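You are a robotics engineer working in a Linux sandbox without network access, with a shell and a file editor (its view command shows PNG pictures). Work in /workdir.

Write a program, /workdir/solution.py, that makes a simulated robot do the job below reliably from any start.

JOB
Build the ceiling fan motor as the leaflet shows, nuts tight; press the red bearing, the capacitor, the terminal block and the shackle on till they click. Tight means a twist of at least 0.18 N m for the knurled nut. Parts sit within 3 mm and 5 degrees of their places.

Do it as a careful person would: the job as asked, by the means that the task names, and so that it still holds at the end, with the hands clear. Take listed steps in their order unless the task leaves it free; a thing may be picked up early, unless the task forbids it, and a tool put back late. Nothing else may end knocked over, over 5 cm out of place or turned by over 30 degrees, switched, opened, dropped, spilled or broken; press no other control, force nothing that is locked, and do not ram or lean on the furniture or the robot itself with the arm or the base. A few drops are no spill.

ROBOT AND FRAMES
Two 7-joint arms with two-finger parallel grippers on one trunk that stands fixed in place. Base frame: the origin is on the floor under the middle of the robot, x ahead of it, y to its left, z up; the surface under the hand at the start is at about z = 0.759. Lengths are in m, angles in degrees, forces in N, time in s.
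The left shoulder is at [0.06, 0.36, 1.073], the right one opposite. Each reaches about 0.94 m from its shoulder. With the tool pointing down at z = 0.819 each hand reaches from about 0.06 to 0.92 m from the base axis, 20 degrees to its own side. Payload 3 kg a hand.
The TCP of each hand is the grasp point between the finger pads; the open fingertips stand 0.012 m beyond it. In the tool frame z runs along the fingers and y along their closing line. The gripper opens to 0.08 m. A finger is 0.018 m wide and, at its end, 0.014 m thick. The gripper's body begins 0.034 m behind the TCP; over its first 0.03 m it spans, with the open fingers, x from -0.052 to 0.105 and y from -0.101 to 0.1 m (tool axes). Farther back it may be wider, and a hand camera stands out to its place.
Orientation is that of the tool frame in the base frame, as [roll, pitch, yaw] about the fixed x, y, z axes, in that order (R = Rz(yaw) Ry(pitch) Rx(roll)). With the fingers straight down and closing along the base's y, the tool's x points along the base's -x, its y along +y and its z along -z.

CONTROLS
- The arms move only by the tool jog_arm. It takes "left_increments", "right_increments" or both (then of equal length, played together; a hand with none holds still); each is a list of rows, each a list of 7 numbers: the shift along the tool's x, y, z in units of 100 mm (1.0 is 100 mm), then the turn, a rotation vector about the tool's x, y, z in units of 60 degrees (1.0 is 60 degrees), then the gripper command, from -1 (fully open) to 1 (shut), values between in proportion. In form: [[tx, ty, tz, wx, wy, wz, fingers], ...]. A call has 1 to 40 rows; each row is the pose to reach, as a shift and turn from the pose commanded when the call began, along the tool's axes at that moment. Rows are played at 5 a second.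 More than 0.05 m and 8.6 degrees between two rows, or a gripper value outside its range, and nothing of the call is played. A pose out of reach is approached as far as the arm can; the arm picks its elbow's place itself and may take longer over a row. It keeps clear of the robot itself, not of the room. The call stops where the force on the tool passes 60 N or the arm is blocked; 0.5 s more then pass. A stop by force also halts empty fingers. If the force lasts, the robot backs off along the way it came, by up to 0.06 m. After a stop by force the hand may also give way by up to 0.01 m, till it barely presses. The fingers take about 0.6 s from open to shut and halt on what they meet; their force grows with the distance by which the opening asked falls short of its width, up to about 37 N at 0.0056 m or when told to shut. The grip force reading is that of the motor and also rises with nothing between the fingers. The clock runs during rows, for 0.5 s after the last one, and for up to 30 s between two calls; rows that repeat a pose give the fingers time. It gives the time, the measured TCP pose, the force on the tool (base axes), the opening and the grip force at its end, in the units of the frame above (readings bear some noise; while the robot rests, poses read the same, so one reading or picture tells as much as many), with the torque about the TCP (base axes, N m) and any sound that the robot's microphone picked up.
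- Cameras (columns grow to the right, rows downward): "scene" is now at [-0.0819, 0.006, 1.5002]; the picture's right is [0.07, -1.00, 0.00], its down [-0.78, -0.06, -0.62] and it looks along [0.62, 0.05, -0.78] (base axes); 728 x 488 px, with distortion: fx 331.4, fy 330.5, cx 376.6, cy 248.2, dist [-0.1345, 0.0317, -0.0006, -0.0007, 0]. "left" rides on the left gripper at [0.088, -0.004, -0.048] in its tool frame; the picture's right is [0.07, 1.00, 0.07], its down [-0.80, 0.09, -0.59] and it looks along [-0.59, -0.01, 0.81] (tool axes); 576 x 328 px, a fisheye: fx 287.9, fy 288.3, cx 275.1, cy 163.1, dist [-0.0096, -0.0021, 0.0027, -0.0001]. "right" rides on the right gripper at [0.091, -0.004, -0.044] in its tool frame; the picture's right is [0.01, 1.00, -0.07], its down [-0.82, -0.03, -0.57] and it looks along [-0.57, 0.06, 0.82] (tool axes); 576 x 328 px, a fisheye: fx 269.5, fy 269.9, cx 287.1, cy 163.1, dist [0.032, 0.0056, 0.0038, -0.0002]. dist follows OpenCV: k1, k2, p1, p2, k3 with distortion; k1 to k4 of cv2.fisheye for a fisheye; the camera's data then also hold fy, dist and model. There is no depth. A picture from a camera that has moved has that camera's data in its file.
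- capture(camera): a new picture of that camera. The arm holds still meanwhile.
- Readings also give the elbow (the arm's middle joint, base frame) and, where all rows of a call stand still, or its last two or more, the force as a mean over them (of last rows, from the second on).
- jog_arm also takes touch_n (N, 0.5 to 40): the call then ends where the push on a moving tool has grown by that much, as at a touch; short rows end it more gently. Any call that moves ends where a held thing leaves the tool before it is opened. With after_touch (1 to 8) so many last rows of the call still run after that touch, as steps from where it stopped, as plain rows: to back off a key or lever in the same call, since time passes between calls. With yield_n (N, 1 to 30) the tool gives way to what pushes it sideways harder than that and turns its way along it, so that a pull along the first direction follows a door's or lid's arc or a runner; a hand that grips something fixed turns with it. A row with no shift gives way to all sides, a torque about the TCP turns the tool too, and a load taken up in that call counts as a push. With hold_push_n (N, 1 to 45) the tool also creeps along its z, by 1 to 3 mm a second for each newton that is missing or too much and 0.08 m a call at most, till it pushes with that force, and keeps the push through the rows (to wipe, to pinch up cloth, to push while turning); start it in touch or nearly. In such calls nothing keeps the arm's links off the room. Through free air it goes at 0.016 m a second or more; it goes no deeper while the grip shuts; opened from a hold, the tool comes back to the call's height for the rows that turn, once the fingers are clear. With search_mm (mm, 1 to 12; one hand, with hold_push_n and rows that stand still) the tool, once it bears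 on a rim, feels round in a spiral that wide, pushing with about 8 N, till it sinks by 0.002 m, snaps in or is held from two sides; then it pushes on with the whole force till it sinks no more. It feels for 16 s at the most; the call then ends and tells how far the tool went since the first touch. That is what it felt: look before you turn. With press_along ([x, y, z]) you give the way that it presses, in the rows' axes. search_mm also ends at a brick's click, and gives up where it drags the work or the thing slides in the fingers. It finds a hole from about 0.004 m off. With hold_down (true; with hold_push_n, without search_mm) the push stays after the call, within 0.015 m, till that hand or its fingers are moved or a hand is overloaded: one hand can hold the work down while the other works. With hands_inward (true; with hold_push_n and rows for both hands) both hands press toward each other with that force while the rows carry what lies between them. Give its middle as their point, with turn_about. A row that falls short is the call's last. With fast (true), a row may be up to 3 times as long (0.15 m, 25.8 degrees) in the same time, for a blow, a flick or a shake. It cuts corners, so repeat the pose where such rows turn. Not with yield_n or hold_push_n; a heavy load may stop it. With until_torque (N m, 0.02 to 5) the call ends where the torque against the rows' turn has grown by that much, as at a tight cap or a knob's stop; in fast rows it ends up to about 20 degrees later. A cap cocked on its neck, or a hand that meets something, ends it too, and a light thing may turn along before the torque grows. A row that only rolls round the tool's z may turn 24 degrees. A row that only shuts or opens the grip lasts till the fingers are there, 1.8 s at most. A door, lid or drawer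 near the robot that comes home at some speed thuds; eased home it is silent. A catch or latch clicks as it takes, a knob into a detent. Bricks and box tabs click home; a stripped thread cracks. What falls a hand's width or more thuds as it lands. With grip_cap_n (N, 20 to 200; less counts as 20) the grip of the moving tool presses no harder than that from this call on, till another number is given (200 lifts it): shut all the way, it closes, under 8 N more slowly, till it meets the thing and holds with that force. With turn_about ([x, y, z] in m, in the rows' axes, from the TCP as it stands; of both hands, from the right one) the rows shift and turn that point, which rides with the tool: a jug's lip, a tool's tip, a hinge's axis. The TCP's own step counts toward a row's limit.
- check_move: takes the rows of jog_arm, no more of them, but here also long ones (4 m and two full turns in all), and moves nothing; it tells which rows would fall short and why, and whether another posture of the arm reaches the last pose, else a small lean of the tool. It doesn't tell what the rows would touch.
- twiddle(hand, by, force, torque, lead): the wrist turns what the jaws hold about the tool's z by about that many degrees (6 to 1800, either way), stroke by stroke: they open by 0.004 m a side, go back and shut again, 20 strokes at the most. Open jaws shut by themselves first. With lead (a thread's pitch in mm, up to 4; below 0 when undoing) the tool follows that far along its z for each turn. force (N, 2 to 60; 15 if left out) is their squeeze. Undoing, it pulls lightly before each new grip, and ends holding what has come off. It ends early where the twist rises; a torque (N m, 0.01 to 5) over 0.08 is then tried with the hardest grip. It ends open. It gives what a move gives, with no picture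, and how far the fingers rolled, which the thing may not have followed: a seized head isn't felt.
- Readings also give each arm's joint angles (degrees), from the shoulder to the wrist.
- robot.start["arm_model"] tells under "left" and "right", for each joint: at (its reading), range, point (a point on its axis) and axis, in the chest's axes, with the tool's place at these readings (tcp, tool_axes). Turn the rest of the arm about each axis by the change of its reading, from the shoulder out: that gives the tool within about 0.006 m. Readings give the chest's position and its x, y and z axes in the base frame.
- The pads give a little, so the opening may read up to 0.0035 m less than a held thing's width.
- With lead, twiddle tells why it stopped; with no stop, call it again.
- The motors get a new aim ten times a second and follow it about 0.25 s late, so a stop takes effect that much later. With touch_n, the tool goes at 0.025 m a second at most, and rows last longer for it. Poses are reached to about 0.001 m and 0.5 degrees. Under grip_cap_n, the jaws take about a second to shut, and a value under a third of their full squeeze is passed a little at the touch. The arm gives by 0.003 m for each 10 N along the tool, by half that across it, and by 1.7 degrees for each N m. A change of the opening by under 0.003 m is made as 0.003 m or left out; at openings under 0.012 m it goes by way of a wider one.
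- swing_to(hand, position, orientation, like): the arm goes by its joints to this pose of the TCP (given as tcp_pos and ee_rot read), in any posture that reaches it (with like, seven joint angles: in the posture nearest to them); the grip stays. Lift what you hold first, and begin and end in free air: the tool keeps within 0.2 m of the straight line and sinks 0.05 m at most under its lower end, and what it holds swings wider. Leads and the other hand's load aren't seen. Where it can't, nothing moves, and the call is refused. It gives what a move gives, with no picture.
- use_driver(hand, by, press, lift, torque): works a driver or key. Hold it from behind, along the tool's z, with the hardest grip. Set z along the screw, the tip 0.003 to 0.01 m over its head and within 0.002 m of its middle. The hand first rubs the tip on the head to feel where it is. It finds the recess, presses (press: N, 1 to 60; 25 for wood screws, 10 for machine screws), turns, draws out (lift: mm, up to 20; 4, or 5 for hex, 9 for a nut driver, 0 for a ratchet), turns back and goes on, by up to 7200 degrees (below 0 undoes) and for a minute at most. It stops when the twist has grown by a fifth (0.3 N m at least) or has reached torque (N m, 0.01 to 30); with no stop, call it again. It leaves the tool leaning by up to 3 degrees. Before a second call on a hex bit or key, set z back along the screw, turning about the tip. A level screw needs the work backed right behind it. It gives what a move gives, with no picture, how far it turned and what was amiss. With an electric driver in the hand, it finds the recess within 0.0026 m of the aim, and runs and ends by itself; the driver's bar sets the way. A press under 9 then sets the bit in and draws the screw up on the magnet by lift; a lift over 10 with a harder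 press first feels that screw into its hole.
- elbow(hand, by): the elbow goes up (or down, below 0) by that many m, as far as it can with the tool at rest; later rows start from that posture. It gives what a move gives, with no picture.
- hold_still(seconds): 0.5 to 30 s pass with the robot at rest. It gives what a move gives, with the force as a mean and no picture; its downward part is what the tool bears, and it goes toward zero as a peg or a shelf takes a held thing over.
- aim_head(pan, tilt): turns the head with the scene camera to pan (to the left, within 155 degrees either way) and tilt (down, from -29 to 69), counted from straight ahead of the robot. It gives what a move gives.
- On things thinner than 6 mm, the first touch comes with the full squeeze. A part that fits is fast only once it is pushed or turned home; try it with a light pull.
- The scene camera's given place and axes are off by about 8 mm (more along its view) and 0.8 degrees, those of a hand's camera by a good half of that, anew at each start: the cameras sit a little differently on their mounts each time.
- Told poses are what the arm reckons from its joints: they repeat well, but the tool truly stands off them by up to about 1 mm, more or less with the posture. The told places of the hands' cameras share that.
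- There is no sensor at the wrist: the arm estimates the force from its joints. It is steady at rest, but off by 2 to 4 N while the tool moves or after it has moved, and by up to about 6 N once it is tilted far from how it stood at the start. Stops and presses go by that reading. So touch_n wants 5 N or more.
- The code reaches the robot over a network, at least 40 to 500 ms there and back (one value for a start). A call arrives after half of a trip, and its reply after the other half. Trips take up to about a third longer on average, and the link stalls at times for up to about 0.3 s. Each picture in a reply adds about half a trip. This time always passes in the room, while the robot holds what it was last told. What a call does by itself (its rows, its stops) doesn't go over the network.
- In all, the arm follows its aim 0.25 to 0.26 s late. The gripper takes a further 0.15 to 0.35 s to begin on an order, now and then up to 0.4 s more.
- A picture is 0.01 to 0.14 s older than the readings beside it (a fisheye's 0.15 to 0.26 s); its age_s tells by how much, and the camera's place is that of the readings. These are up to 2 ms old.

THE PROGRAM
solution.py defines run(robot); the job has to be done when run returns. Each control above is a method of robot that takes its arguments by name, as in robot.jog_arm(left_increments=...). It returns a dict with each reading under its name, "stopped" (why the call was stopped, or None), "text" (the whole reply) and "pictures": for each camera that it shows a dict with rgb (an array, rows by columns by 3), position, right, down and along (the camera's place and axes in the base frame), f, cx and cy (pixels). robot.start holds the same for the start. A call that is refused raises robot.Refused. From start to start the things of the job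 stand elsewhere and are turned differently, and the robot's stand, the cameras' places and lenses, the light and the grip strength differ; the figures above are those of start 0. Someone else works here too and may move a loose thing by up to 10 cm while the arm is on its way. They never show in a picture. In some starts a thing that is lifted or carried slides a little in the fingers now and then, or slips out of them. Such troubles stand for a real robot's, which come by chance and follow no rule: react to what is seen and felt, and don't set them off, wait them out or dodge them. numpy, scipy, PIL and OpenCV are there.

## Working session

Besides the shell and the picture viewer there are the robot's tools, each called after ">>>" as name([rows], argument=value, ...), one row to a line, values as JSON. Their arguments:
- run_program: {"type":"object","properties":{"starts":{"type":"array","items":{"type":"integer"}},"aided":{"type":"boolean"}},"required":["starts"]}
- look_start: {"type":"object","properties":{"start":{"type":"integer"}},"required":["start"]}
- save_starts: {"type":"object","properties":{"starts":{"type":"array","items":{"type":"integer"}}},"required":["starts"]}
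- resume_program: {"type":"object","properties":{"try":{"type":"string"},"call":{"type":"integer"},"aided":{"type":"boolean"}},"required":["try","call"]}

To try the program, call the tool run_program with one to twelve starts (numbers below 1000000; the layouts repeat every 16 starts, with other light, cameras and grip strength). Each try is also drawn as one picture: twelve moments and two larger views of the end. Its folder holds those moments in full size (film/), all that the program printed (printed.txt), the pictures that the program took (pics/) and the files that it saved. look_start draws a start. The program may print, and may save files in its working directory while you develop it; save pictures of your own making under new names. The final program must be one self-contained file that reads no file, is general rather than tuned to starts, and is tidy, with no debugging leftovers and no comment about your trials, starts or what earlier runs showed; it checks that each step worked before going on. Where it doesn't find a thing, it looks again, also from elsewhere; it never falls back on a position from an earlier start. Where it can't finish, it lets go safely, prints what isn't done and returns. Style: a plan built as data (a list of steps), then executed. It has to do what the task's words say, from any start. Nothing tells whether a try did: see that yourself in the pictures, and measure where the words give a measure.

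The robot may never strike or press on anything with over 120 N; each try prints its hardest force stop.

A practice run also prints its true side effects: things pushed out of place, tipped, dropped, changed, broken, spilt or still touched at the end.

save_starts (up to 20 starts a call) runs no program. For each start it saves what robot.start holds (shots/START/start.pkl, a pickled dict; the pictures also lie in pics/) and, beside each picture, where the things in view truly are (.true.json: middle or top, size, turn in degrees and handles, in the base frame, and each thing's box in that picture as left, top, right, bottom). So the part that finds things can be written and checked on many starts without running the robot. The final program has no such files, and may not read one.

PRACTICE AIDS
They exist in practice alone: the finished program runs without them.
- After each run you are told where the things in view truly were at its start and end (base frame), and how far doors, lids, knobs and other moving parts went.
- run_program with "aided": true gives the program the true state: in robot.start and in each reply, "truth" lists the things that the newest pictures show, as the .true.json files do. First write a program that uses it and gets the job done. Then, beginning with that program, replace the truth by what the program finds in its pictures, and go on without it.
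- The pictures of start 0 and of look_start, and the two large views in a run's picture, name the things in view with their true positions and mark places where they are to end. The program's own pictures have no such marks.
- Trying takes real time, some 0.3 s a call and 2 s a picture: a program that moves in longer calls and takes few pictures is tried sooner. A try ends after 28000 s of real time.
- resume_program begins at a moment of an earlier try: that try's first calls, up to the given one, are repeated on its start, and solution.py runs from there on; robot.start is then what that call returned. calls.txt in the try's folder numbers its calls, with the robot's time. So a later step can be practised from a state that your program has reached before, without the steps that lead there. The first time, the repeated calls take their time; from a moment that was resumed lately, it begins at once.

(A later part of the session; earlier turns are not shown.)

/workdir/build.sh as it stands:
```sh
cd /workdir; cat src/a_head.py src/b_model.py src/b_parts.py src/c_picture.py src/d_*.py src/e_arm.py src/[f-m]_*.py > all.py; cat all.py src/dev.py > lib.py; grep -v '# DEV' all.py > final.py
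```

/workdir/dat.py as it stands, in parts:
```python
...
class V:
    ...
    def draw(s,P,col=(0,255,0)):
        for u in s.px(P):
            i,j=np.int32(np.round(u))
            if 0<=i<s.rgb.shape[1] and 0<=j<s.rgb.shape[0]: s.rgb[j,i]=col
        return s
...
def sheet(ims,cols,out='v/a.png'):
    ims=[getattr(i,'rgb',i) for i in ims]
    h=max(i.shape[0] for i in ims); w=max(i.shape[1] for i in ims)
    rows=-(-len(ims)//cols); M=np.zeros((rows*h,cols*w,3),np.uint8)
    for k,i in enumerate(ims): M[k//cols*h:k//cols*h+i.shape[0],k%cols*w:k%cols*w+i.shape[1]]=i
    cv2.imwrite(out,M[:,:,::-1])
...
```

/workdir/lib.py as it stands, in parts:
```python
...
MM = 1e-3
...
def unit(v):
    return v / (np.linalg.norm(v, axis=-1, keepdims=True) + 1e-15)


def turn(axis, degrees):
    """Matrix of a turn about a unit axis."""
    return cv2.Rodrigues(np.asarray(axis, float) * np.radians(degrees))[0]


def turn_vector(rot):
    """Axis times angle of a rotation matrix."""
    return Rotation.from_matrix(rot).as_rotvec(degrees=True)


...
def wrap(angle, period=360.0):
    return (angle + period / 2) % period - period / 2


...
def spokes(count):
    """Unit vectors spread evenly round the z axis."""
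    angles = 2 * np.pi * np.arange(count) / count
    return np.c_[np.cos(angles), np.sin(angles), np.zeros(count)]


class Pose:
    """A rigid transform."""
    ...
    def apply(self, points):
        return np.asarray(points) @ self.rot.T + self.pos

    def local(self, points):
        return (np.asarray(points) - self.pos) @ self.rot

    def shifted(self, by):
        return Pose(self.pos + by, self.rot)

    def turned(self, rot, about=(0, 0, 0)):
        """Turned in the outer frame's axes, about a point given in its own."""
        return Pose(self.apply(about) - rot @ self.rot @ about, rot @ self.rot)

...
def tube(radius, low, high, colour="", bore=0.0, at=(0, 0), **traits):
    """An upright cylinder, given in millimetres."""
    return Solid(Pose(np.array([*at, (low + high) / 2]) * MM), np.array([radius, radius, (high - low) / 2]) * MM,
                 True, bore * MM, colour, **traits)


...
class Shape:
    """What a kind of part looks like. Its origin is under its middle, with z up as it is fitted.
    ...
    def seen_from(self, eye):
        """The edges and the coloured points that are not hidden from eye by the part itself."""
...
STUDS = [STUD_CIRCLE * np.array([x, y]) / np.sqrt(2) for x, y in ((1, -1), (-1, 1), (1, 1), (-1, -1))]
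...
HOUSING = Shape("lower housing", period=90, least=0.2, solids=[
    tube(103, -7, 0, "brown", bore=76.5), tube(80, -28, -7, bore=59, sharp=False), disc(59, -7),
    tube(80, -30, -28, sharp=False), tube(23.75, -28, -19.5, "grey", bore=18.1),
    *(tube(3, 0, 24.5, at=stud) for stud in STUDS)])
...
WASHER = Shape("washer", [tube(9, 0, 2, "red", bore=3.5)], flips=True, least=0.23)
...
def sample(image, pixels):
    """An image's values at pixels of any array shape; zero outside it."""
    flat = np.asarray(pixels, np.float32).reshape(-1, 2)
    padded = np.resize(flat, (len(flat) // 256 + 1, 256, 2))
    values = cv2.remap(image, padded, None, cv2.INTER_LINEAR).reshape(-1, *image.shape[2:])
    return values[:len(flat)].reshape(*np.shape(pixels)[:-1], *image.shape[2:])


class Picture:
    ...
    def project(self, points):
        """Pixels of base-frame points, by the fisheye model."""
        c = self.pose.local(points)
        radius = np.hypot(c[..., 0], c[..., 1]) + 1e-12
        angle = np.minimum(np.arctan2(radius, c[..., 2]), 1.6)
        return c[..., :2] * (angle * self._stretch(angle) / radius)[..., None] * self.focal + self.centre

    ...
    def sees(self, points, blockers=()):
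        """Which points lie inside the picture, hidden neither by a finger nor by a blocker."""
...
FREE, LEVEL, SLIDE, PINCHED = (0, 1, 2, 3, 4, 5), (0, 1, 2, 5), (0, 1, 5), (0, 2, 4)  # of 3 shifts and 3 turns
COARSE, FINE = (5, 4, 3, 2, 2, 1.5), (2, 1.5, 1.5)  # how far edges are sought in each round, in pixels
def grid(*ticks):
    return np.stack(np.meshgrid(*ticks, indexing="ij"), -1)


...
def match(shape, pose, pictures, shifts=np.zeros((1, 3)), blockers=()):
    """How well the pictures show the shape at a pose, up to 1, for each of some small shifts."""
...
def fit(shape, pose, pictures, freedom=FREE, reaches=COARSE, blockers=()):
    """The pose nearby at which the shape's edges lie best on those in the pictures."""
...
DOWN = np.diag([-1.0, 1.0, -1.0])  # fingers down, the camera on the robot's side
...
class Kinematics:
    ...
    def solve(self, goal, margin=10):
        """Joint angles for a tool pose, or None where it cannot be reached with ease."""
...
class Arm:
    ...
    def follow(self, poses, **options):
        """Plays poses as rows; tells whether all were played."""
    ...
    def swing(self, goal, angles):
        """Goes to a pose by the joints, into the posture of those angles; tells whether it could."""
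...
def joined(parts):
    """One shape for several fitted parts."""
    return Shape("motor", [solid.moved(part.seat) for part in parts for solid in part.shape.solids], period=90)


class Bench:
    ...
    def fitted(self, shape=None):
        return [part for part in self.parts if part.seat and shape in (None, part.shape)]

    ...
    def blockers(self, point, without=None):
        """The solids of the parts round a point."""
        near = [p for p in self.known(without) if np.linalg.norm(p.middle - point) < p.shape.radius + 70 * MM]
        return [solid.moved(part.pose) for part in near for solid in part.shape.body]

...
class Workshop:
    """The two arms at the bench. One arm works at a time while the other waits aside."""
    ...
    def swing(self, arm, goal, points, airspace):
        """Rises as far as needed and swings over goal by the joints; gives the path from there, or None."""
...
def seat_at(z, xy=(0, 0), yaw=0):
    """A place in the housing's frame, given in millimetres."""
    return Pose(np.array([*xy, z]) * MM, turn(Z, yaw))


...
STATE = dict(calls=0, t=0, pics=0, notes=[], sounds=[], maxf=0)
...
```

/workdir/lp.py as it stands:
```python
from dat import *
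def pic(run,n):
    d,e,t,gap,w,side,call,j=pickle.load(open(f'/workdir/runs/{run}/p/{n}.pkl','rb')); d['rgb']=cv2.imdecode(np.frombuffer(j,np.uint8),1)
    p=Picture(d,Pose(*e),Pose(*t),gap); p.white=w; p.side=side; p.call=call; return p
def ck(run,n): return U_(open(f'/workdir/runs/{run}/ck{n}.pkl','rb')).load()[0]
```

>>> run_program(starts=[0])

```text
start 0: the program ran to its end; ended at 60 s after 48 calls; force stops 0; side effects: none; picture: runs/029_start0/film.png
truly, at the start (base frame, m): rotor ring middle [0.569, -0.259, 0.776], turned -96.0 degrees; rewound stator middle [0.555, -0.429, 0.828], turned -96.0 degrees; brass spacer middle [0.443, -0.31, 0.773], turned -96.0 degrees; blue sealed bearing middle [0.449, -0.255, 0.773], turned -96.0 degrees; upper motor cover middle [0.51, 0.423, 0.787], turned -36.0 degrees; red fibre washer middle [0.567, 0.161, 0.777], turned 171.0 degrees; red fibre washer middle [0.557, 0.118, 0.777], turned -160.0 degrees; red fibre washer middle [0.52, 0.168, 0.777], turned 171.0 degrees; red fibre washer middle [0.51, 0.12, 0.777], turned -15.0 degrees; black nylon collar middle [0.357, -0.503, 0.771], turned -64.0 degrees; capacitor carrier middle [0.377, -0.243, 0.786], turned -96.0 degrees; red sealed bearing middle [0.455, -0.195, 0.773], turned -96.0 degrees; knurled nut middle [0.409, 0.229, 0.779], turned 176.0 degrees; knurled nut middle [0.355, 0.126, 0.779], turned 67.0 degrees; knurled nut middle [0.367, 0.192, 0.779], turned -47.0 degrees; knurled nut middle [0.368, 0.151, 0.779], turned -144.0 degrees
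truly, at the end (base frame, m): rotor ring middle [0.569, -0.259, 0.776], turned -96.0 degrees; rewound stator middle [0.555, -0.429, 0.828], turned -96.0 degrees; brass spacer middle [0.443, -0.31, 0.773], turned -96.0 degrees; blue sealed bearing middle [0.449, -0.255, 0.773], turned -96.0 degrees; upper motor cover middle [0.51, 0.423, 0.787], turned -36.0 degrees; red fibre washer middle [0.567, 0.161, 0.777], turned 171.0 degrees; red fibre washer middle [0.557, 0.118, 0.777], turned -160.0 degrees; red fibre washer middle [0.52, 0.168, 0.777], turned 171.0 degrees; red fibre washer middle [0.51, 0.12, 0.777], turned -15.0 degrees; black nylon collar middle [0.357, -0.503, 0.771], turned -64.0 degrees; capacitor carrier middle [0.377, -0.243, 0.786], turned -96.0 degrees; red sealed bearing middle [0.455, -0.195, 0.773], turned -96.0 degrees; knurled nut middle [0.409, 0.229, 0.779], turned 176.0 degrees; knurled nut middle [0.355, 0.126, 0.779], turned 67.0 degrees; knurled nut middle [0.367, 0.192, 0.779], turned -47.0 degrees; knurled nut middle [0.368, 0.151, 0.779], turned -144.0 degrees
```

```bash
cd /workdir; cat $(ls -d runs/* | tail -1)/o.txt
```

```text
swing [ 0.3  0.2 -0.1] [ 0.09 -0.03 -0.03]
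hold [0.3 0.1 0. ] [ 0.09 -0.03 -0.03]
hold [0.3 0.1 0. ] [ 0.09 -0.03 -0.03]
hold [0.3 0.1 0. ] [ 0.09 -0.03 -0.03]
step 0.3 [ 0.5  0.3 -0.1] [ 0.09 -0.03 -0.03]
step 0.6 [0.2 0.1 0. ] [ 0.09 -0.03 -0.03]
step 0.9 [-0.1  0.1 -0.2] [ 0.09 -0.03 -0.03]
step 1.2 [-0.4  0.1 -0.1] [ 0.09 -0.03 -0.03]
step 0.9 [-0.1  0.2 -0.1] [ 0.09 -0.03 -0.03]
step 0.6 [ 0.2  0.2 -0.1] [ 0.09 -0.03 -0.03]
step 0.3 [-0.3  0.  -0.1] [ 0.09 -0.03 -0.03]
step 0 [ 0.   0.  -0.1] [ 0.09 -0.03 -0.03]
step -0.3 [0.3 0.  0. ] [ 0.09 -0.03 -0.03]
step 0 [0. 0. 0.] [ 0.09 -0.03 -0.03]
step 0.3 [ 0.  -0.3  0. ] [ 0.09 -0.03 -0.03]
step 0.6 [ 0.  -0.6  0. ] [ 0.09 -0.03 -0.03]
step 0.9 [-0.1  0.4  0.1] [ 0.09 -0.03 -0.03]
step 1.2 [-0.2 -0.   0. ] [ 0.09 -0.03 -0.03]
step 0.9 [-0.2  0.3  0. ] [ 0.09 -0.03 -0.03]
step 0.6 [-0.2  0.6  0. ] [ 0.09 -0.03 -0.03]
step 0.3 [ 0.1 -0.5  0. ] [ 0.09 -0.03 -0.03]
step 0 [ 0.1 -0.1  0. ] [ 0.09 -0.03 -0.03]
step -0.3 [0.1 0.2 0. ] [ 0.09 -0.03 -0.03]
step 0 [ 0.1 -0.1  0. ] [ 0.09 -0.03 -0.03]
step 0.3 [ 0.1 -0.1 -0.3] [ 0.09 -0.03 -0.03]
step 0.6 [0.1 0.1 0.4] [ 0.09 -0.03 -0.03]
step 0.9 [ 0.   0.1 -0. ] [ 0.09 -0.03 -0.03]
step 1.2 [ 0.   0.1 -0.3] [ 0.09 -0.03 -0.03]
step 0.9 [ 0.   0.1 -0. ] [ 0.09 -0.03 -0.03]
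step 0.6 [0.  0.1 0.3] [ 0.09 -0.03 -0.03]
step 0.3 [0.  0.1 0.6] [ 0.09 -0.03 -0.03]
step 0 [-0.1  0.1 -0.2] [ 0.12  0.06 -0.03]
step -0.3 [-0.1  0.1  0.2] [ 0.09 -0.03 -0.03]
step 0 [-0.1  0.1 -0.1] [ 0.09 -0.03 -0.03]
guard [-0.3 -0.2 -0.5] [ 0.09 -0.03 -0.03]
hold [-0.2 -0.2 -0.4] [ 0.09 -0.03 -0.03]
hold [-0.2 -0.2 -0.4] [ 0.09 -0.03 -0.03]
grip [-0.2 -0.2 -0.4] [ 0.09 -0.03 -0.03]
open [-0.2 -0.2 -0.4] [ 0.09 -0.03 -0.03]
up [ 0.2 -0.1  0.3] [ 0.09 -0.03 -0.03]
down [ 0.5 -0.3 -0.2] [ 0.12  0.06 -0.03]
settle [-0.5 -0.3  0. ] [ 0.09 -0.03 -0.03]
settle [-0.1  0.4  0. ] [-0.43 -0.06  0.  ]
settle [-0.1  0.3  0.1] [ 0.12  0.06 -0.03]
settle [-0.1  0.3  0.1] [ 0.09 -0.03 -0.03]
grip [-0.1  0.3  0.1] [ 0.09 -0.03 -0.03]
```

```bash
cd /workdir; cat > exp/e30.py <<'E'
def run(robot):
    STATE["robot"]=robot
    shop=Workshop(robot); a=shop.arms[1]
    g=Pose((0.5204,0.2003,0.9302),turn(Z,-30)@turn(Y,15)@DOWN)
    a.swing(g,a.kinematics.solve(g)); out=[]
    a.aim=g; g0=g
    a.follow([g.shifted(.01*Z),g])
    for ax in (X,Z,unit(X+Y)):
        out.append("axis %s"%ax)
        for s in [*np.arange(0,3,.15),*np.arange(3,-.6,-.15)]:
            g=g0.shifted(ax*s*MM); a.follow([g]); out.append("%.2f %s"%(s,((a.pose.pos-g0.pos)/MM).round(1)))
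    out.append("rot")
    for s in [*np.arange(0,1.5,.1),*np.arange(1.5,-.3,-.1)]:
        g=g0.turned(turn(Z,s)); a.follow([g]); out.append("%.2f %s"%(s,turn_vector(a.pose.rot@g0.rot.T).round(1)))
    out.append("reapproach")
    rng=np.random.default_rng(0)
    for k in range(30):
        g=g0.shifted(rng.uniform(-1,1,3)*MM*(k>9)); a.follow([g.shifted(3*MM*Z),g.shifted(3*MM*Z),g]); out.append("%s %s"%(((g.pos-g0.pos)/MM).round(1),((a.pose.pos-g.pos)/MM).round(1)))
    o=[];last=None
    for l in out:
        k=l.split(' ',1)[-1]
        if k!=last: o.append(l)
        last=k
    open("o.txt","w").write(" | ".join(o))
E
./build.sh; cat lib.py exp/e30.py > solution.py
```

```text
(no output)
```

>>> resume_program(try="029_start0", call=2)

```text
start 0: the program ran to its end; ended at 222 s after 199 calls; force stops 0; side effects: none; picture: runs/030_start0/film.png
truly, at the start (base frame, m): rotor ring middle [0.569, -0.259, 0.776], turned -96.0 degrees; rewound stator middle [0.555, -0.429, 0.828], turned -96.0 degrees; brass spacer middle [0.443, -0.31, 0.773], turned -96.0 degrees; blue sealed bearing middle [0.449, -0.255, 0.773], turned -96.0 degrees; upper motor cover middle [0.51, 0.423, 0.787], turned -36.0 degrees; red fibre washer middle [0.567, 0.161, 0.777], turned 171.0 degrees; red fibre washer middle [0.557, 0.118, 0.777], turned -160.0 degrees; red fibre washer middle [0.52, 0.168, 0.777], turned 171.0 degrees; red fibre washer middle [0.51, 0.12, 0.777], turned -15.0 degrees; black nylon collar middle [0.357, -0.503, 0.771], turned -64.0 degrees; capacitor carrier middle [0.377, -0.243, 0.786], turned -96.0 degrees; red sealed bearing middle [0.455, -0.195, 0.773], turned -96.0 degrees; knurled nut middle [0.409, 0.229, 0.779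], turned 176.0 degrees; knurled nut middle [0.355, 0.126, 0.779], turned 67.0 degrees; knurled nut middle [0.367, 0.192, 0.779], turned -47.0 degrees; knurled nut middle [0.368, 0.151, 0.779], turned -144.0 degrees
truly, at the end (base frame, m): rotor ring middle [0.569, -0.259, 0.776], turned -96.0 degrees; rewound stator middle [0.555, -0.429, 0.828], turned -96.0 degrees; brass spacer middle [0.443, -0.31, 0.773], turned -96.0 degrees; blue sealed bearing middle [0.449, -0.255, 0.773], turned -96.0 degrees; upper motor cover middle [0.51, 0.423, 0.787], turned -36.0 degrees; red fibre washer middle [0.567, 0.161, 0.777], turned 171.0 degrees; red fibre washer middle [0.557, 0.118, 0.777], turned -160.0 degrees; red fibre washer middle [0.52, 0.168, 0.777], turned 171.0 degrees; red fibre washer middle [0.51, 0.12, 0.777], turned -15.0 degrees; black nylon collar middle [0.357, -0.503, 0.771], turned -64.0 degrees; capacitor carrier middle [0.377, -0.243, 0.786], turned -96.0 degrees; red sealed bearing middle [0.455, -0.195, 0.773], turned -96.0 degrees; knurled nut middle [0.409, 0.229, 0.779], turned 176.0 degrees; knurled nut middle [0.355, 0.126, 0.779], turned 67.0 degrees; knurled nut middle [0.367, 0.192, 0.779], turned -47.0 degrees; knurled nut middle [0.368, 0.151, 0.779], turned -144.0 degrees
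```

```bash
cd /workdir; cat $(ls -d runs/* | tail -1)/o.txt | sed 's/  */ /g; s/\[ /[/g'
```

```text
axis [1. 0. 0.] | 0.00 [-0.2 -0.1 0.4] | 0.45 [-0.2 0. 0.4] | 0.60 [0.6 0. 0.4] | 0.90 [0.6 -0.1 0.4] | 1.50 [2. -0.1 -0.8] | 1.65 [2. -0.1 -0.6] | 2.70 [2.5 0.4 -0.6] | 2.85 [2.5 0.3 -0.5] | 1.80 [1.3 0.5 -0.5] | 1.65 [1.4 0.6 -0.6] | 1.50 [1.4 0.6 -0.5] | 0.75 [0.3 0.6 -0.5] | 0.60 [0.4 0.6 -0.6] | 0.45 [0.4 0.6 -0.5] | -0.15 [0.4 0.6 -0.6] | -0.30 [-0.1 -0.4 0.1] | -0.45 [-0.1 -0.5 0. ] | axis [0. 0. 1.] | 0.00 [-0.1 -0.5 -0.1] | 0.90 [-0.2 -0.5 1.1] | 1.05 [-0.2 -0.5 0.9] | 2.25 [0.2 -0.4 1.5] | 2.40 [0.2 -0.5 1.6] | 1.35 [0.4 -0.6 0.4] | 1.20 [0.5 -0.6 0.5] | -0.30 [0.4 -0.1 0. ] | -0.45 [0.4 -0.2 0.1] | axis [0.70710678 0.70710678 0. ] | 0.00 [0.4 -0.2 0. ] | 0.90 [0.2 0.9 0.1] | 2.55 [0.7 1.3 0.2] | 2.70 [0.7 1.3 0.3] | 2.85 [0.7 1.3 0.2] | 1.05 [0.8 0.2 0.3] | 0.90 [0.8 0.3 0.3] | 0.45 [0.2 0. 0.3] | 0.30 [0.3 0.2 0.1] | -0.45 [0.1 -0.8 0.2] | rot | 0.00 [-0.1 0. 0. ] | 0.40 [-0.1 0. 0.6] | 0.50 [-0.1 0. 0.5] | 0.90 [-0.1 0. 1.1] | 1.00 [-0.1 0. 1. ] | 1.40 [-0.1 0. 1.6] | 1.50 [-0.1 0. 1.5] | 1.10 [-0.1 0. 1. ] | 0.70 [-0.1 0. 0.5] | 0.20 [-0.1 0. 0. ] | reapproach | [0. 0. 0.] [0. 0.1 0.1] | [0. 0. 0.] [0.2 0. 0.4] | [0. 0. 0.] [0.2 0. 0. ] | [0. 0. 0.] [0.4 -0.2 0. ] | [0. 0. 0.] [0.5 -0.2 0.7] | [0. 0. 0.] [0.5 -0.2 0. ] | [0. 0. 0.] [0.6 -0.3 0.7] | [0. 0. 0.] [0.6 -0.3 0.3] | [0. 0. 0.] [0.6 -0.3 0.5] | [0.4 -0.2 -0.7] [0.2 0. 0.3] | [0.4 0.1 -0.4] [0.1 0. -0. ] | [-0. 0.8 0.9] [-0.7 0. -0.2] | [-0.3 0.1 -0.4] [0.1 0.3 -0. ] | [0.2 -0.3 -0.2] [-0.4 -0.1 -0.2] | [0.8 -0.5 0.2] [-0.2 0. -0.1] | [-0.8 0.7 0.6] [0.3 -0.1 0.2] | [-0.5 0.8 -0.9] [-0.5 -0.2 -0. ] | [-0.3 -0.7 -0.1] [-0.1 -0.2 0.2] | [0.6 -0.5 -0.9] [-0.1 -0.4 0.5] | [-0.2 -0.6 -0.8] [-0.1 -0.4 -0.3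] | [0.2 -0.4 0.3] [-0.2 0.5 -0.1] | [-0.6 0.9 -0.3] [-0.6 -0.1 0.4] | [-0.8 0.3 0.9] [-0.1 -0.6 0.5] | [-0.1 0.9 -0. ] [0.1 0.2 0.1] | [-0.1 0.2 1. ] [0.1 -0.4 -0.4] | [0.9 -0.1 0.5] [0.3 0.1 0.3] | [-0. 0.1 0.6] [0.1 -0.4 -0.2] | [-0.2 0.5 0.4] [0.4 -0.3 0.2] | [0.9 -0.8 0.5] [-0.2 -0.2 0.1]
```

```bash
cd /workdir
cat > t20.py <<'E'
from lp import *
shop=ck('027_start0',7); b=shop.bench
H=b.housing.pose
ims=[]
for ns in ((8,9),(10,11),(17,18),(19,20),(26,27)):
    P=[pic('028_start0',n) for n in ns]
    for k,st in enumerate(STUDS):
        seat=H@seat_at(8,st); bl=b.blockers(seat.pos); t=np.arange(-2,3)*MM; sh=grid(t,t,t).reshape(-1,3)
        if not all(p.sees(seat.pos[None],bl)[0] for p in P): continue
        s=match(WASHER,seat,P,sh,bl); p0=seat.shifted(sh[s.argmax()])
        pl=fit(WASHER,p0,P,LEVEL,FINE,bl); pf=fit(WASHER,p0,P,FREE,FINE,bl)
        hsv=[]
        for p in P:
            for r in (6,12):
                q=p.project(seat.apply(spokes(16)*r*MM+2*MM*Z)); hsv.append([round(float(np.median(wrap(sample(c,q)))),2) for c in p.tones])
        print(ns,k,'%.2f'%s.max(),'lvl %.2f'%match(WASHER,pl,P,blockers=bl)[0],((pl.pos-seat.pos)/MM).round(1),'free %.2f'%match(WASHER,pf,P,blockers=bl)[0],round(pf.tilt),hsv)
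        if k<2:
          for p in P: ims.append(V(p,seat.pos,.022,220,1.3).draw(pl.apply(WASHER.seen_from(pl.local(p.pose.pos))[0][:,:3])))
sheet(ims[:16],8)
E
python t20.py
```

```text
Traceback (most recent call last):
  File "/workdir/t20.py", line 19, in <module>
    sheet(ims[:16],8)
    ~~~~~^^^^^^^^^^^^
  File "/workdir/dat.py", line 32, in sheet
    h=max(i.shape[0] for i in ims); w=max(i.shape[1] for i in ims)
ValueError: max() iterable argument is empty
```

View /workdir/v/a.png

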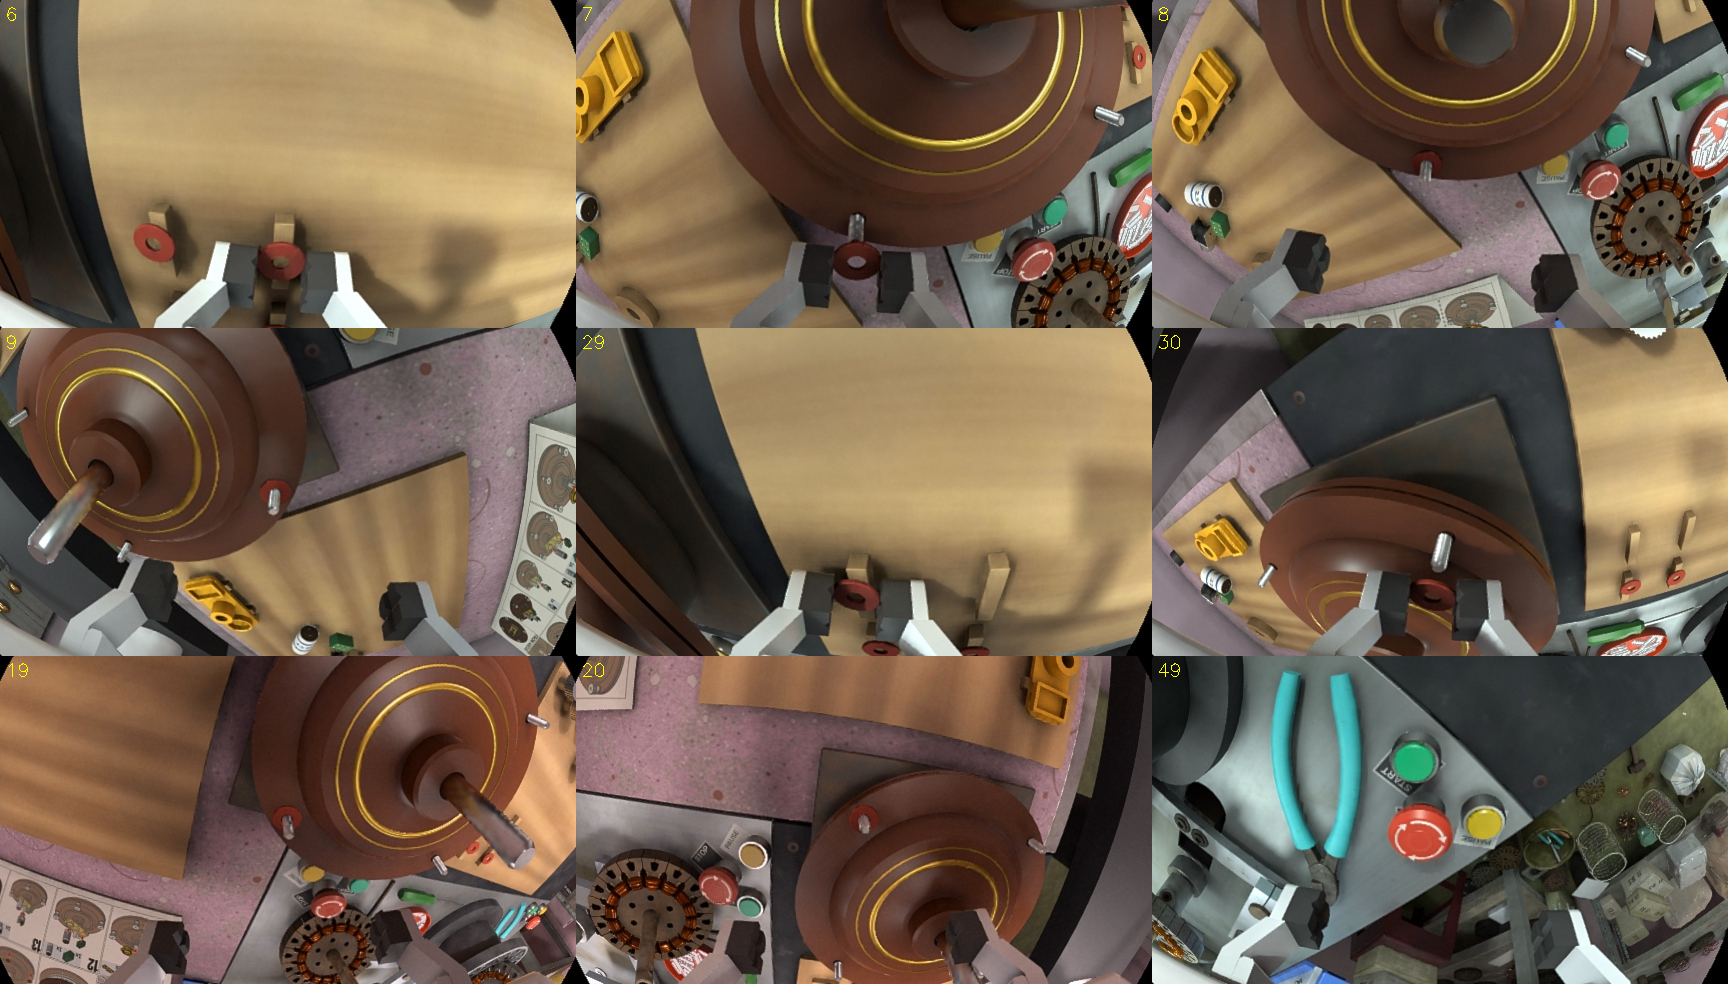

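```bash
cd /workdir; sed -i 's/p.sees(seat.pos\[None\],bl)\[0\]/p.sees(seat.pos[None]+.018*Z,bl)[0]/' t20.py; python t20.py
```

```text
(8, 9) 0 0.50 lvl 0.51 [ 0.2 -0.6  0.2] free 0.51 3 [[7.48, 0.74, 0.63], [13.18, 0.53, 0.47], [6.84, 0.7, 0.99], [14.89, 0.42, 0.68]]
(10, 11) 0 0.47 lvl 0.49 [ 0.5  0.1 -0.1] free 0.48 3 [[9.66, 0.71, 0.66], [17.96, 0.19, 0.63], [9.18, 0.71, 0.96], [16.82, 0.36, 0.75]]
(17, 18) 0 0.53 lvl 0.52 [ 0.  -0.1 -0.3] free 0.52 6 [[9.59, 0.71, 0.73], [18.18, 0.15, 0.75], [9.55, 0.69, 0.95], [19.66, 0.58, 0.63]]
(17, 18) 2 0.04 lvl 0.04 [-0.5  0.9 -0.5] free 0.04 7 [[18.46, 0.46, 1.0], [20.12, 0.49, 1.11], [18.08, 0.13, 0.96], [18.62, 0.11, 1.02]]
(19, 20) 0 0.44 lvl 0.46 [-0.1 -0.5  0.2] free 0.46 2 [[9.23, 0.7, 0.89], [15.97, 0.41, 0.6], [9.93, 0.71, 0.92], [18.28, 0.44, 0.68]]
(19, 20) 2 0.05 lvl 0.05 [-0.   0.6 -0.3] free 0.07 15 [[18.59, 0.45, 0.91], [18.62, 0.46, 0.97], [19.04, 0.49, 0.99], [20.06, 0.5, 1.11]]
(26, 27) 0 0.20 lvl 0.20 [ 0.3 -1.4 -0.4] free 0.18 5 [[14.1, 0.36, 1.28], [25.15, 0.4, 1.2], [7.62, 0.61, 1.25], [16.56, 0.59, 0.9]]
(26, 27) 1 0.09 lvl 0.00 [-0.4  1.1 -3.1] free 0.07 13 [[17.36, 0.55, 0.94], [16.92, 0.56, 0.98], [17.38, 0.51, 0.81], [17.29, 0.53, 0.8]]
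(26, 27) 3 0.08 lvl 0.11 [ 0.3 -3.6 -1.3] free 0.09 8 [[17.42, 0.56, 1.03], [17.64, 0.58, 1.15], [17.01, 0.57, 0.83], [17.23, 0.59, 0.89]]
```

```bash
cd /workdir; cat > t21.py <<'E'
from lp import *
shop=ck('027_start0',7); b=shop.bench
H=b.housing.pose
STUD=Shape("stud",[tube(3,0,24.5)])
ims=[]
for ns,k in (((7,),0),((8,9),0),((12,13),0),((16,),0),((17,18),0),((26,27),1),((30,),1)):
    P=[pic('028_start0',n) for n in ns]
    seat=H@seat_at(0,STUDS[k]); bl=[s for s in b.blockers(seat.pos) if s.half[0]>4*MM]; t=np.arange(-2,2.1,.25)*MM; sh=grid(t,t,[0]).reshape(-1,3)
    s=match(STUD,seat,P,sh,bl); p0=seat.shifted(sh[s.argmax()])
    pl=fit(STUD,p0,P,SLIDE,FINE,bl); p2=fit(STUD,seat,P,SLIDE,FINE,bl); p3=fit(STUD,pl,P,LEVEL,FINE,bl)
    print(ns,k,'%.2f'%s.max(),[((q.pos-seat.pos)/MM).round(1).tolist() for q in (p0,pl,p2,p3)])
    for p in P: ims.append(V(p,seat.pos+.018*Z,.013,260,1.2).draw(pl.apply(STUD.seen_from(pl.local(p.pose.pos))[0][:,:3])))
sheet(ims,6)
E
python t21.py
```

```text
(7,) 0 0.30 [[0.0, 0.0, 0.0], [-0.6, 0.2, 0.0], [-0.6, 0.2, 0.0], [-1.8, 1.0, 2.1]]
(8, 9) 0 0.27 [[-0.2, -0.5, 0.0], [-0.1, -0.8, 0.0], [-0.1, -0.8, 0.0], [-0.0, -0.7, 0.8]]
(12, 13) 0 0.30 [[0.5, -0.5, 0.0], [0.4, -0.6, 0.0], [0.4, -0.5, 0.0], [0.4, -0.6, 0.1]]
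(16,) 0 0.36 [[0.2, 0.3, 0.0], [0.3, 0.3, 0.0], [0.3, 0.3, 0.0], [0.8, -0.4, 0.8]]
(17, 18) 0 0.25 [[0.8, -0.3, 0.0], [0.7, -0.2, 0.0], [0.7, -0.2, 0.0], [0.7, -0.2, 0.0]]
(26, 27) 1 0.33 [[-0.2, -0.5, 0.0], [-0.1, -0.8, 0.0], [-0.1, -0.8, 0.0], [-0.2, -0.8, 0.3]]
(30,) 1 0.37 [[0.2, -0.8, 0.0], [0.3, -0.8, 0.0], [0.3, -0.8, 0.0], [-0.9, 0.1, 1.4]]
```

View /workdir/v/a.png

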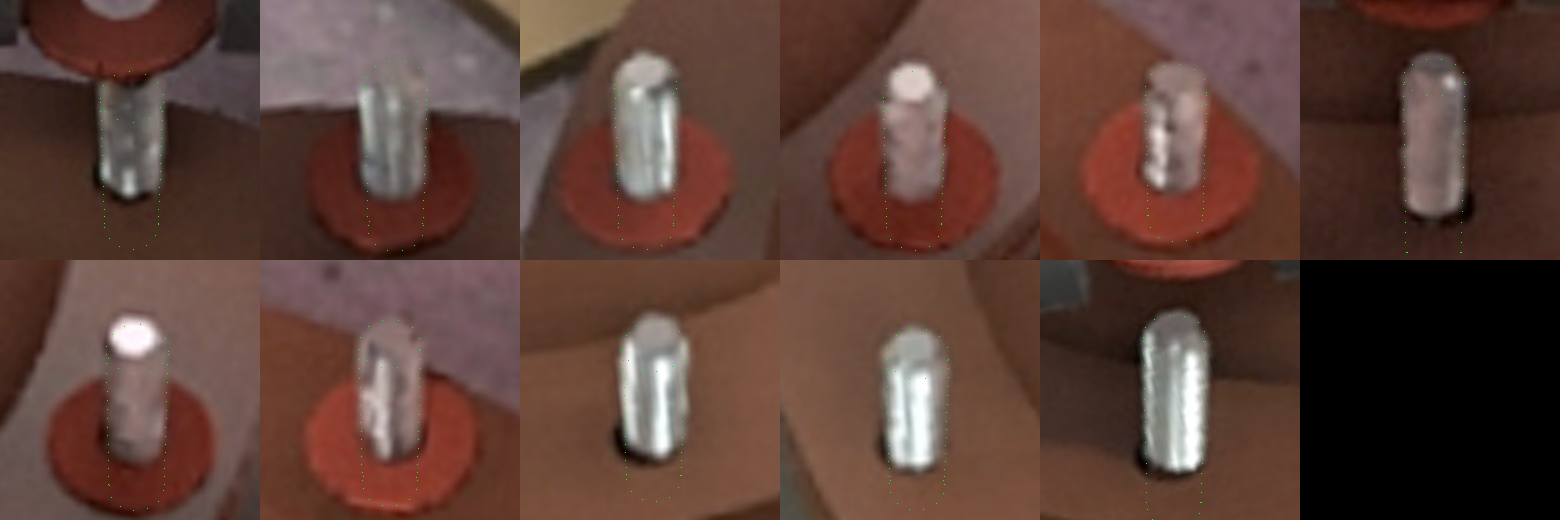

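```bash
cd /workdir; sed -i 's/STUD=Shape("stud",\[tube(3,0,24.5)\])/STUD=Shape("stud",[tube(3.1,0,24.3),tube(2.3,24.3,25.1)])/' t21.py; python t21.py; grep -n "settle\|track_motor\|\.guide" src/*.py | cut -c1-150
```

```text
(7,) 0 0.24 [[-0.2, 0.3, 0.0], [-0.6, 0.2, 0.0], [-0.6, 0.2, 0.0], [-1.2, 0.6, 0.9]]
(8, 9) 0 0.22 [[-0.2, -0.8, 0.0], [0.0, -0.7, 0.0], [0.1, -0.7, 0.0], [0.1, -0.6, 1.3]]
(12, 13) 0 0.26 [[0.5, -0.3, 0.0], [0.4, -0.5, 0.0], [0.4, -0.5, 0.0], [0.3, -0.5, 1.0]]
(16,) 0 0.31 [[0.0, 0.8, 0.0], [-0.4, 1.2, 0.0], [-0.4, 1.2, 0.0], [-0.3, 1.1, 0.1]]
(17, 18) 0 0.24 [[1.0, 0.3, 0.0], [0.7, -0.1, 0.0], [0.7, -0.1, 0.0], [0.5, -0.1, 0.9]]
(26, 27) 1 0.29 [[-0.2, -0.8, 0.0], [-0.1, -0.9, 0.0], [-0.1, -0.9, 0.0], [-0.2, -0.9, 0.5]]
(30,) 1 0.33 [[0.7, -1.3, 0.0], [0.8, -1.2, 0.0], [0.8, -1.3, 0.0], [0.3, -0.8, 0.6]]
src/e_arm.py:151:    def settle(self, goal):
src/f_bench.py:166:    def track_motor(self, pictures, guide=None, blockers=()):
src/h_shop.py:197:        if not self.bench.track_motor(pictures, guide):
src/i_hold.py:29:        arm.settle(tool.shifted(above))
src/i_hold.py:33:            arm.settle(tool)
src/j_steps.py:62:        guide = bench.fitted(self.guide)[0]
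src/j_steps.py:88:                shop.watch_motor(transfer.arm, self.place(bench).apply(self.lead * MM * Z), self.guide)
src/j_steps.py:116:        bench.track_motor([picture], self.guide, [solid.moved(hold.where) for solid in self.shape.body])
src/j_steps.py:118:        arm.settle(hold.tool_for(seat.shifted((lead + 4 * MM) * Z)))
src/j_steps.py:147:        if bench.track_motor(pictures, self.shape if part.seat else None):
src/j_steps.py:172:        arm.settle(start.shifted(clear * Z))
src/j_steps.py:220:        if not shop.bench.track_motor([arm.look()]):
src/j_steps.py:227:        arm.settle(tool)
```

```bash
cd /workdir; cat > t22.py <<'E'
from lp import *
shop=ck('027_start0',7); b=shop.bench
H=b.housing.pose
large=tuple(p for p in b.fitted() if p.shape.radius>.06); M=joined(large)
for ns,k in (((7,),0),((8,9),0),((8,),0),((9,),0),((12,13),0),((14,),0),((16,),0),((17,18),0),((19,20),0),((23,),0),((26,27),1),((30,),1)):
    P=[pic('028_start0',n) for n in ns]
    s=seat_at(24,STUDS[k]); o=[]
    for fr in (SLIDE,LEVEL,FREE):
        p=fit(M,H,P,fr); q=fit(HOUSING,p,P,SLIDE,FINE,b.blockers(H.pos,b.housing))
        o.append("%s %s y%.1f"%((((p@s).pos-(H@s).pos)/MM).round(1),(((q@s).pos-(H@s).pos)/MM).round(1)[:2],p.yaw-H.yaw))
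    print(ns,P[0].side,*o,sep=' | ')
E
python t22.py
```

```text
(7,) | left | [ 0.8 -0.2  0. ] [-0.6  0.3] y0.0 | [ 0.7 -0.2  0.4] [-0.9  0.4] y0.0 | [ 0.6 -0.2  0.3] [-0.9  0.4] y-0.0
(8, 9) | left | [ 0.5 -0.2  0. ] [ 0.1 -0.7] y0.1 | [ 0.5 -0.2  0.1] [ 0.  -0.7] y0.1 | [ 0.5 -0.5 -0.3] [ 0.2 -0.7] y0.0
(8,) | left | [ 0.3 -0.1  0. ] [-0.4  0.1] y-0.2 | [-0.2  0.   0.4] [-0.4 -0.2] y-0.3 | [ 0.  -0.2  0.1] [-0.2 -0.4] y-0.2
(9,) | left | [ 0.1 -0.7  0. ] [-0.4 -1.5] y-0.0 | [ 0.3 -0.5  0.3] [-0.3 -1.3] y0.0 | [ 0.4 -0.7 -0.5] [-0.6 -1.9] y-0.0
(12, 13) | right | [ 0.6 -0.1  0. ] [ 0.2 -0.4] y0.2 | [ 0.6 -0.2  0.3] [ 0.2 -0.4] y0.2 | [ 0.5 -0.3  0. ] [ 0.2 -0.4] y0.2
(14,) | right | [-0.1 -0.1  0. ] [-0.  -0.2] y-0.0 | [ 0.1 -0.4  0.3] [ 0.1 -0.4] y-0.0 | [ 0.2 -0.4  0.5] [ 0.2 -0.5] y0.0
(16,) | right | [0.5 0.1 0. ] [ 0.4 -0. ] y0.2 | [ 0.7 -0.2  0.4] [ 0.7 -0.3] y0.2 | [ 0.8 -0.4  0.7] [ 0.7 -0.4] y0.2
(17, 18) | right | [ 0.7 -0.1  0. ] [ 0.6 -0.1] y0.4 | [ 0.7 -0.1  0.1] [ 0.6 -0.1] y0.4 | [ 0.7 -0.1 -0. ] [ 0.6 -0.1] y0.4
(19, 20) | right | [ 0.6 -0.2  0. ] [ 0.6 -0.3] y0.4 | [ 0.5 -0.3  0.2] [ 0.6 -0.3] y0.3 | [ 0.5 -0.3 -0.1] [ 0.6 -0.3] y0.3
(23,) | right | [0.4 0.1 0. ] [0.4 0. ] y0.3 | [ 0.5 -0.1  0.3] [ 0.5 -0.2] y0.3 | [ 0.5 -0.2  0.4] [ 0.5 -0.2] y0.3
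(26, 27) | left | [-0.2 -0.5  0. ] [-0.4 -0.8] y0.3 | [-0.2 -0.5 -0. ] [-0.4 -0.8] y0.3 | [-0.2 -0.6  0.2] [-0.4 -0.8] y0.3
(30,) | left | [ 0.  -0.5  0. ] [-0.  -0.5] y0.3 | [-0.1 -0.4  0.2] [-0.1 -0.4] y0.3 | [-0.2 -0.3  0.4] [-0.3 -0.4] y0.4
```

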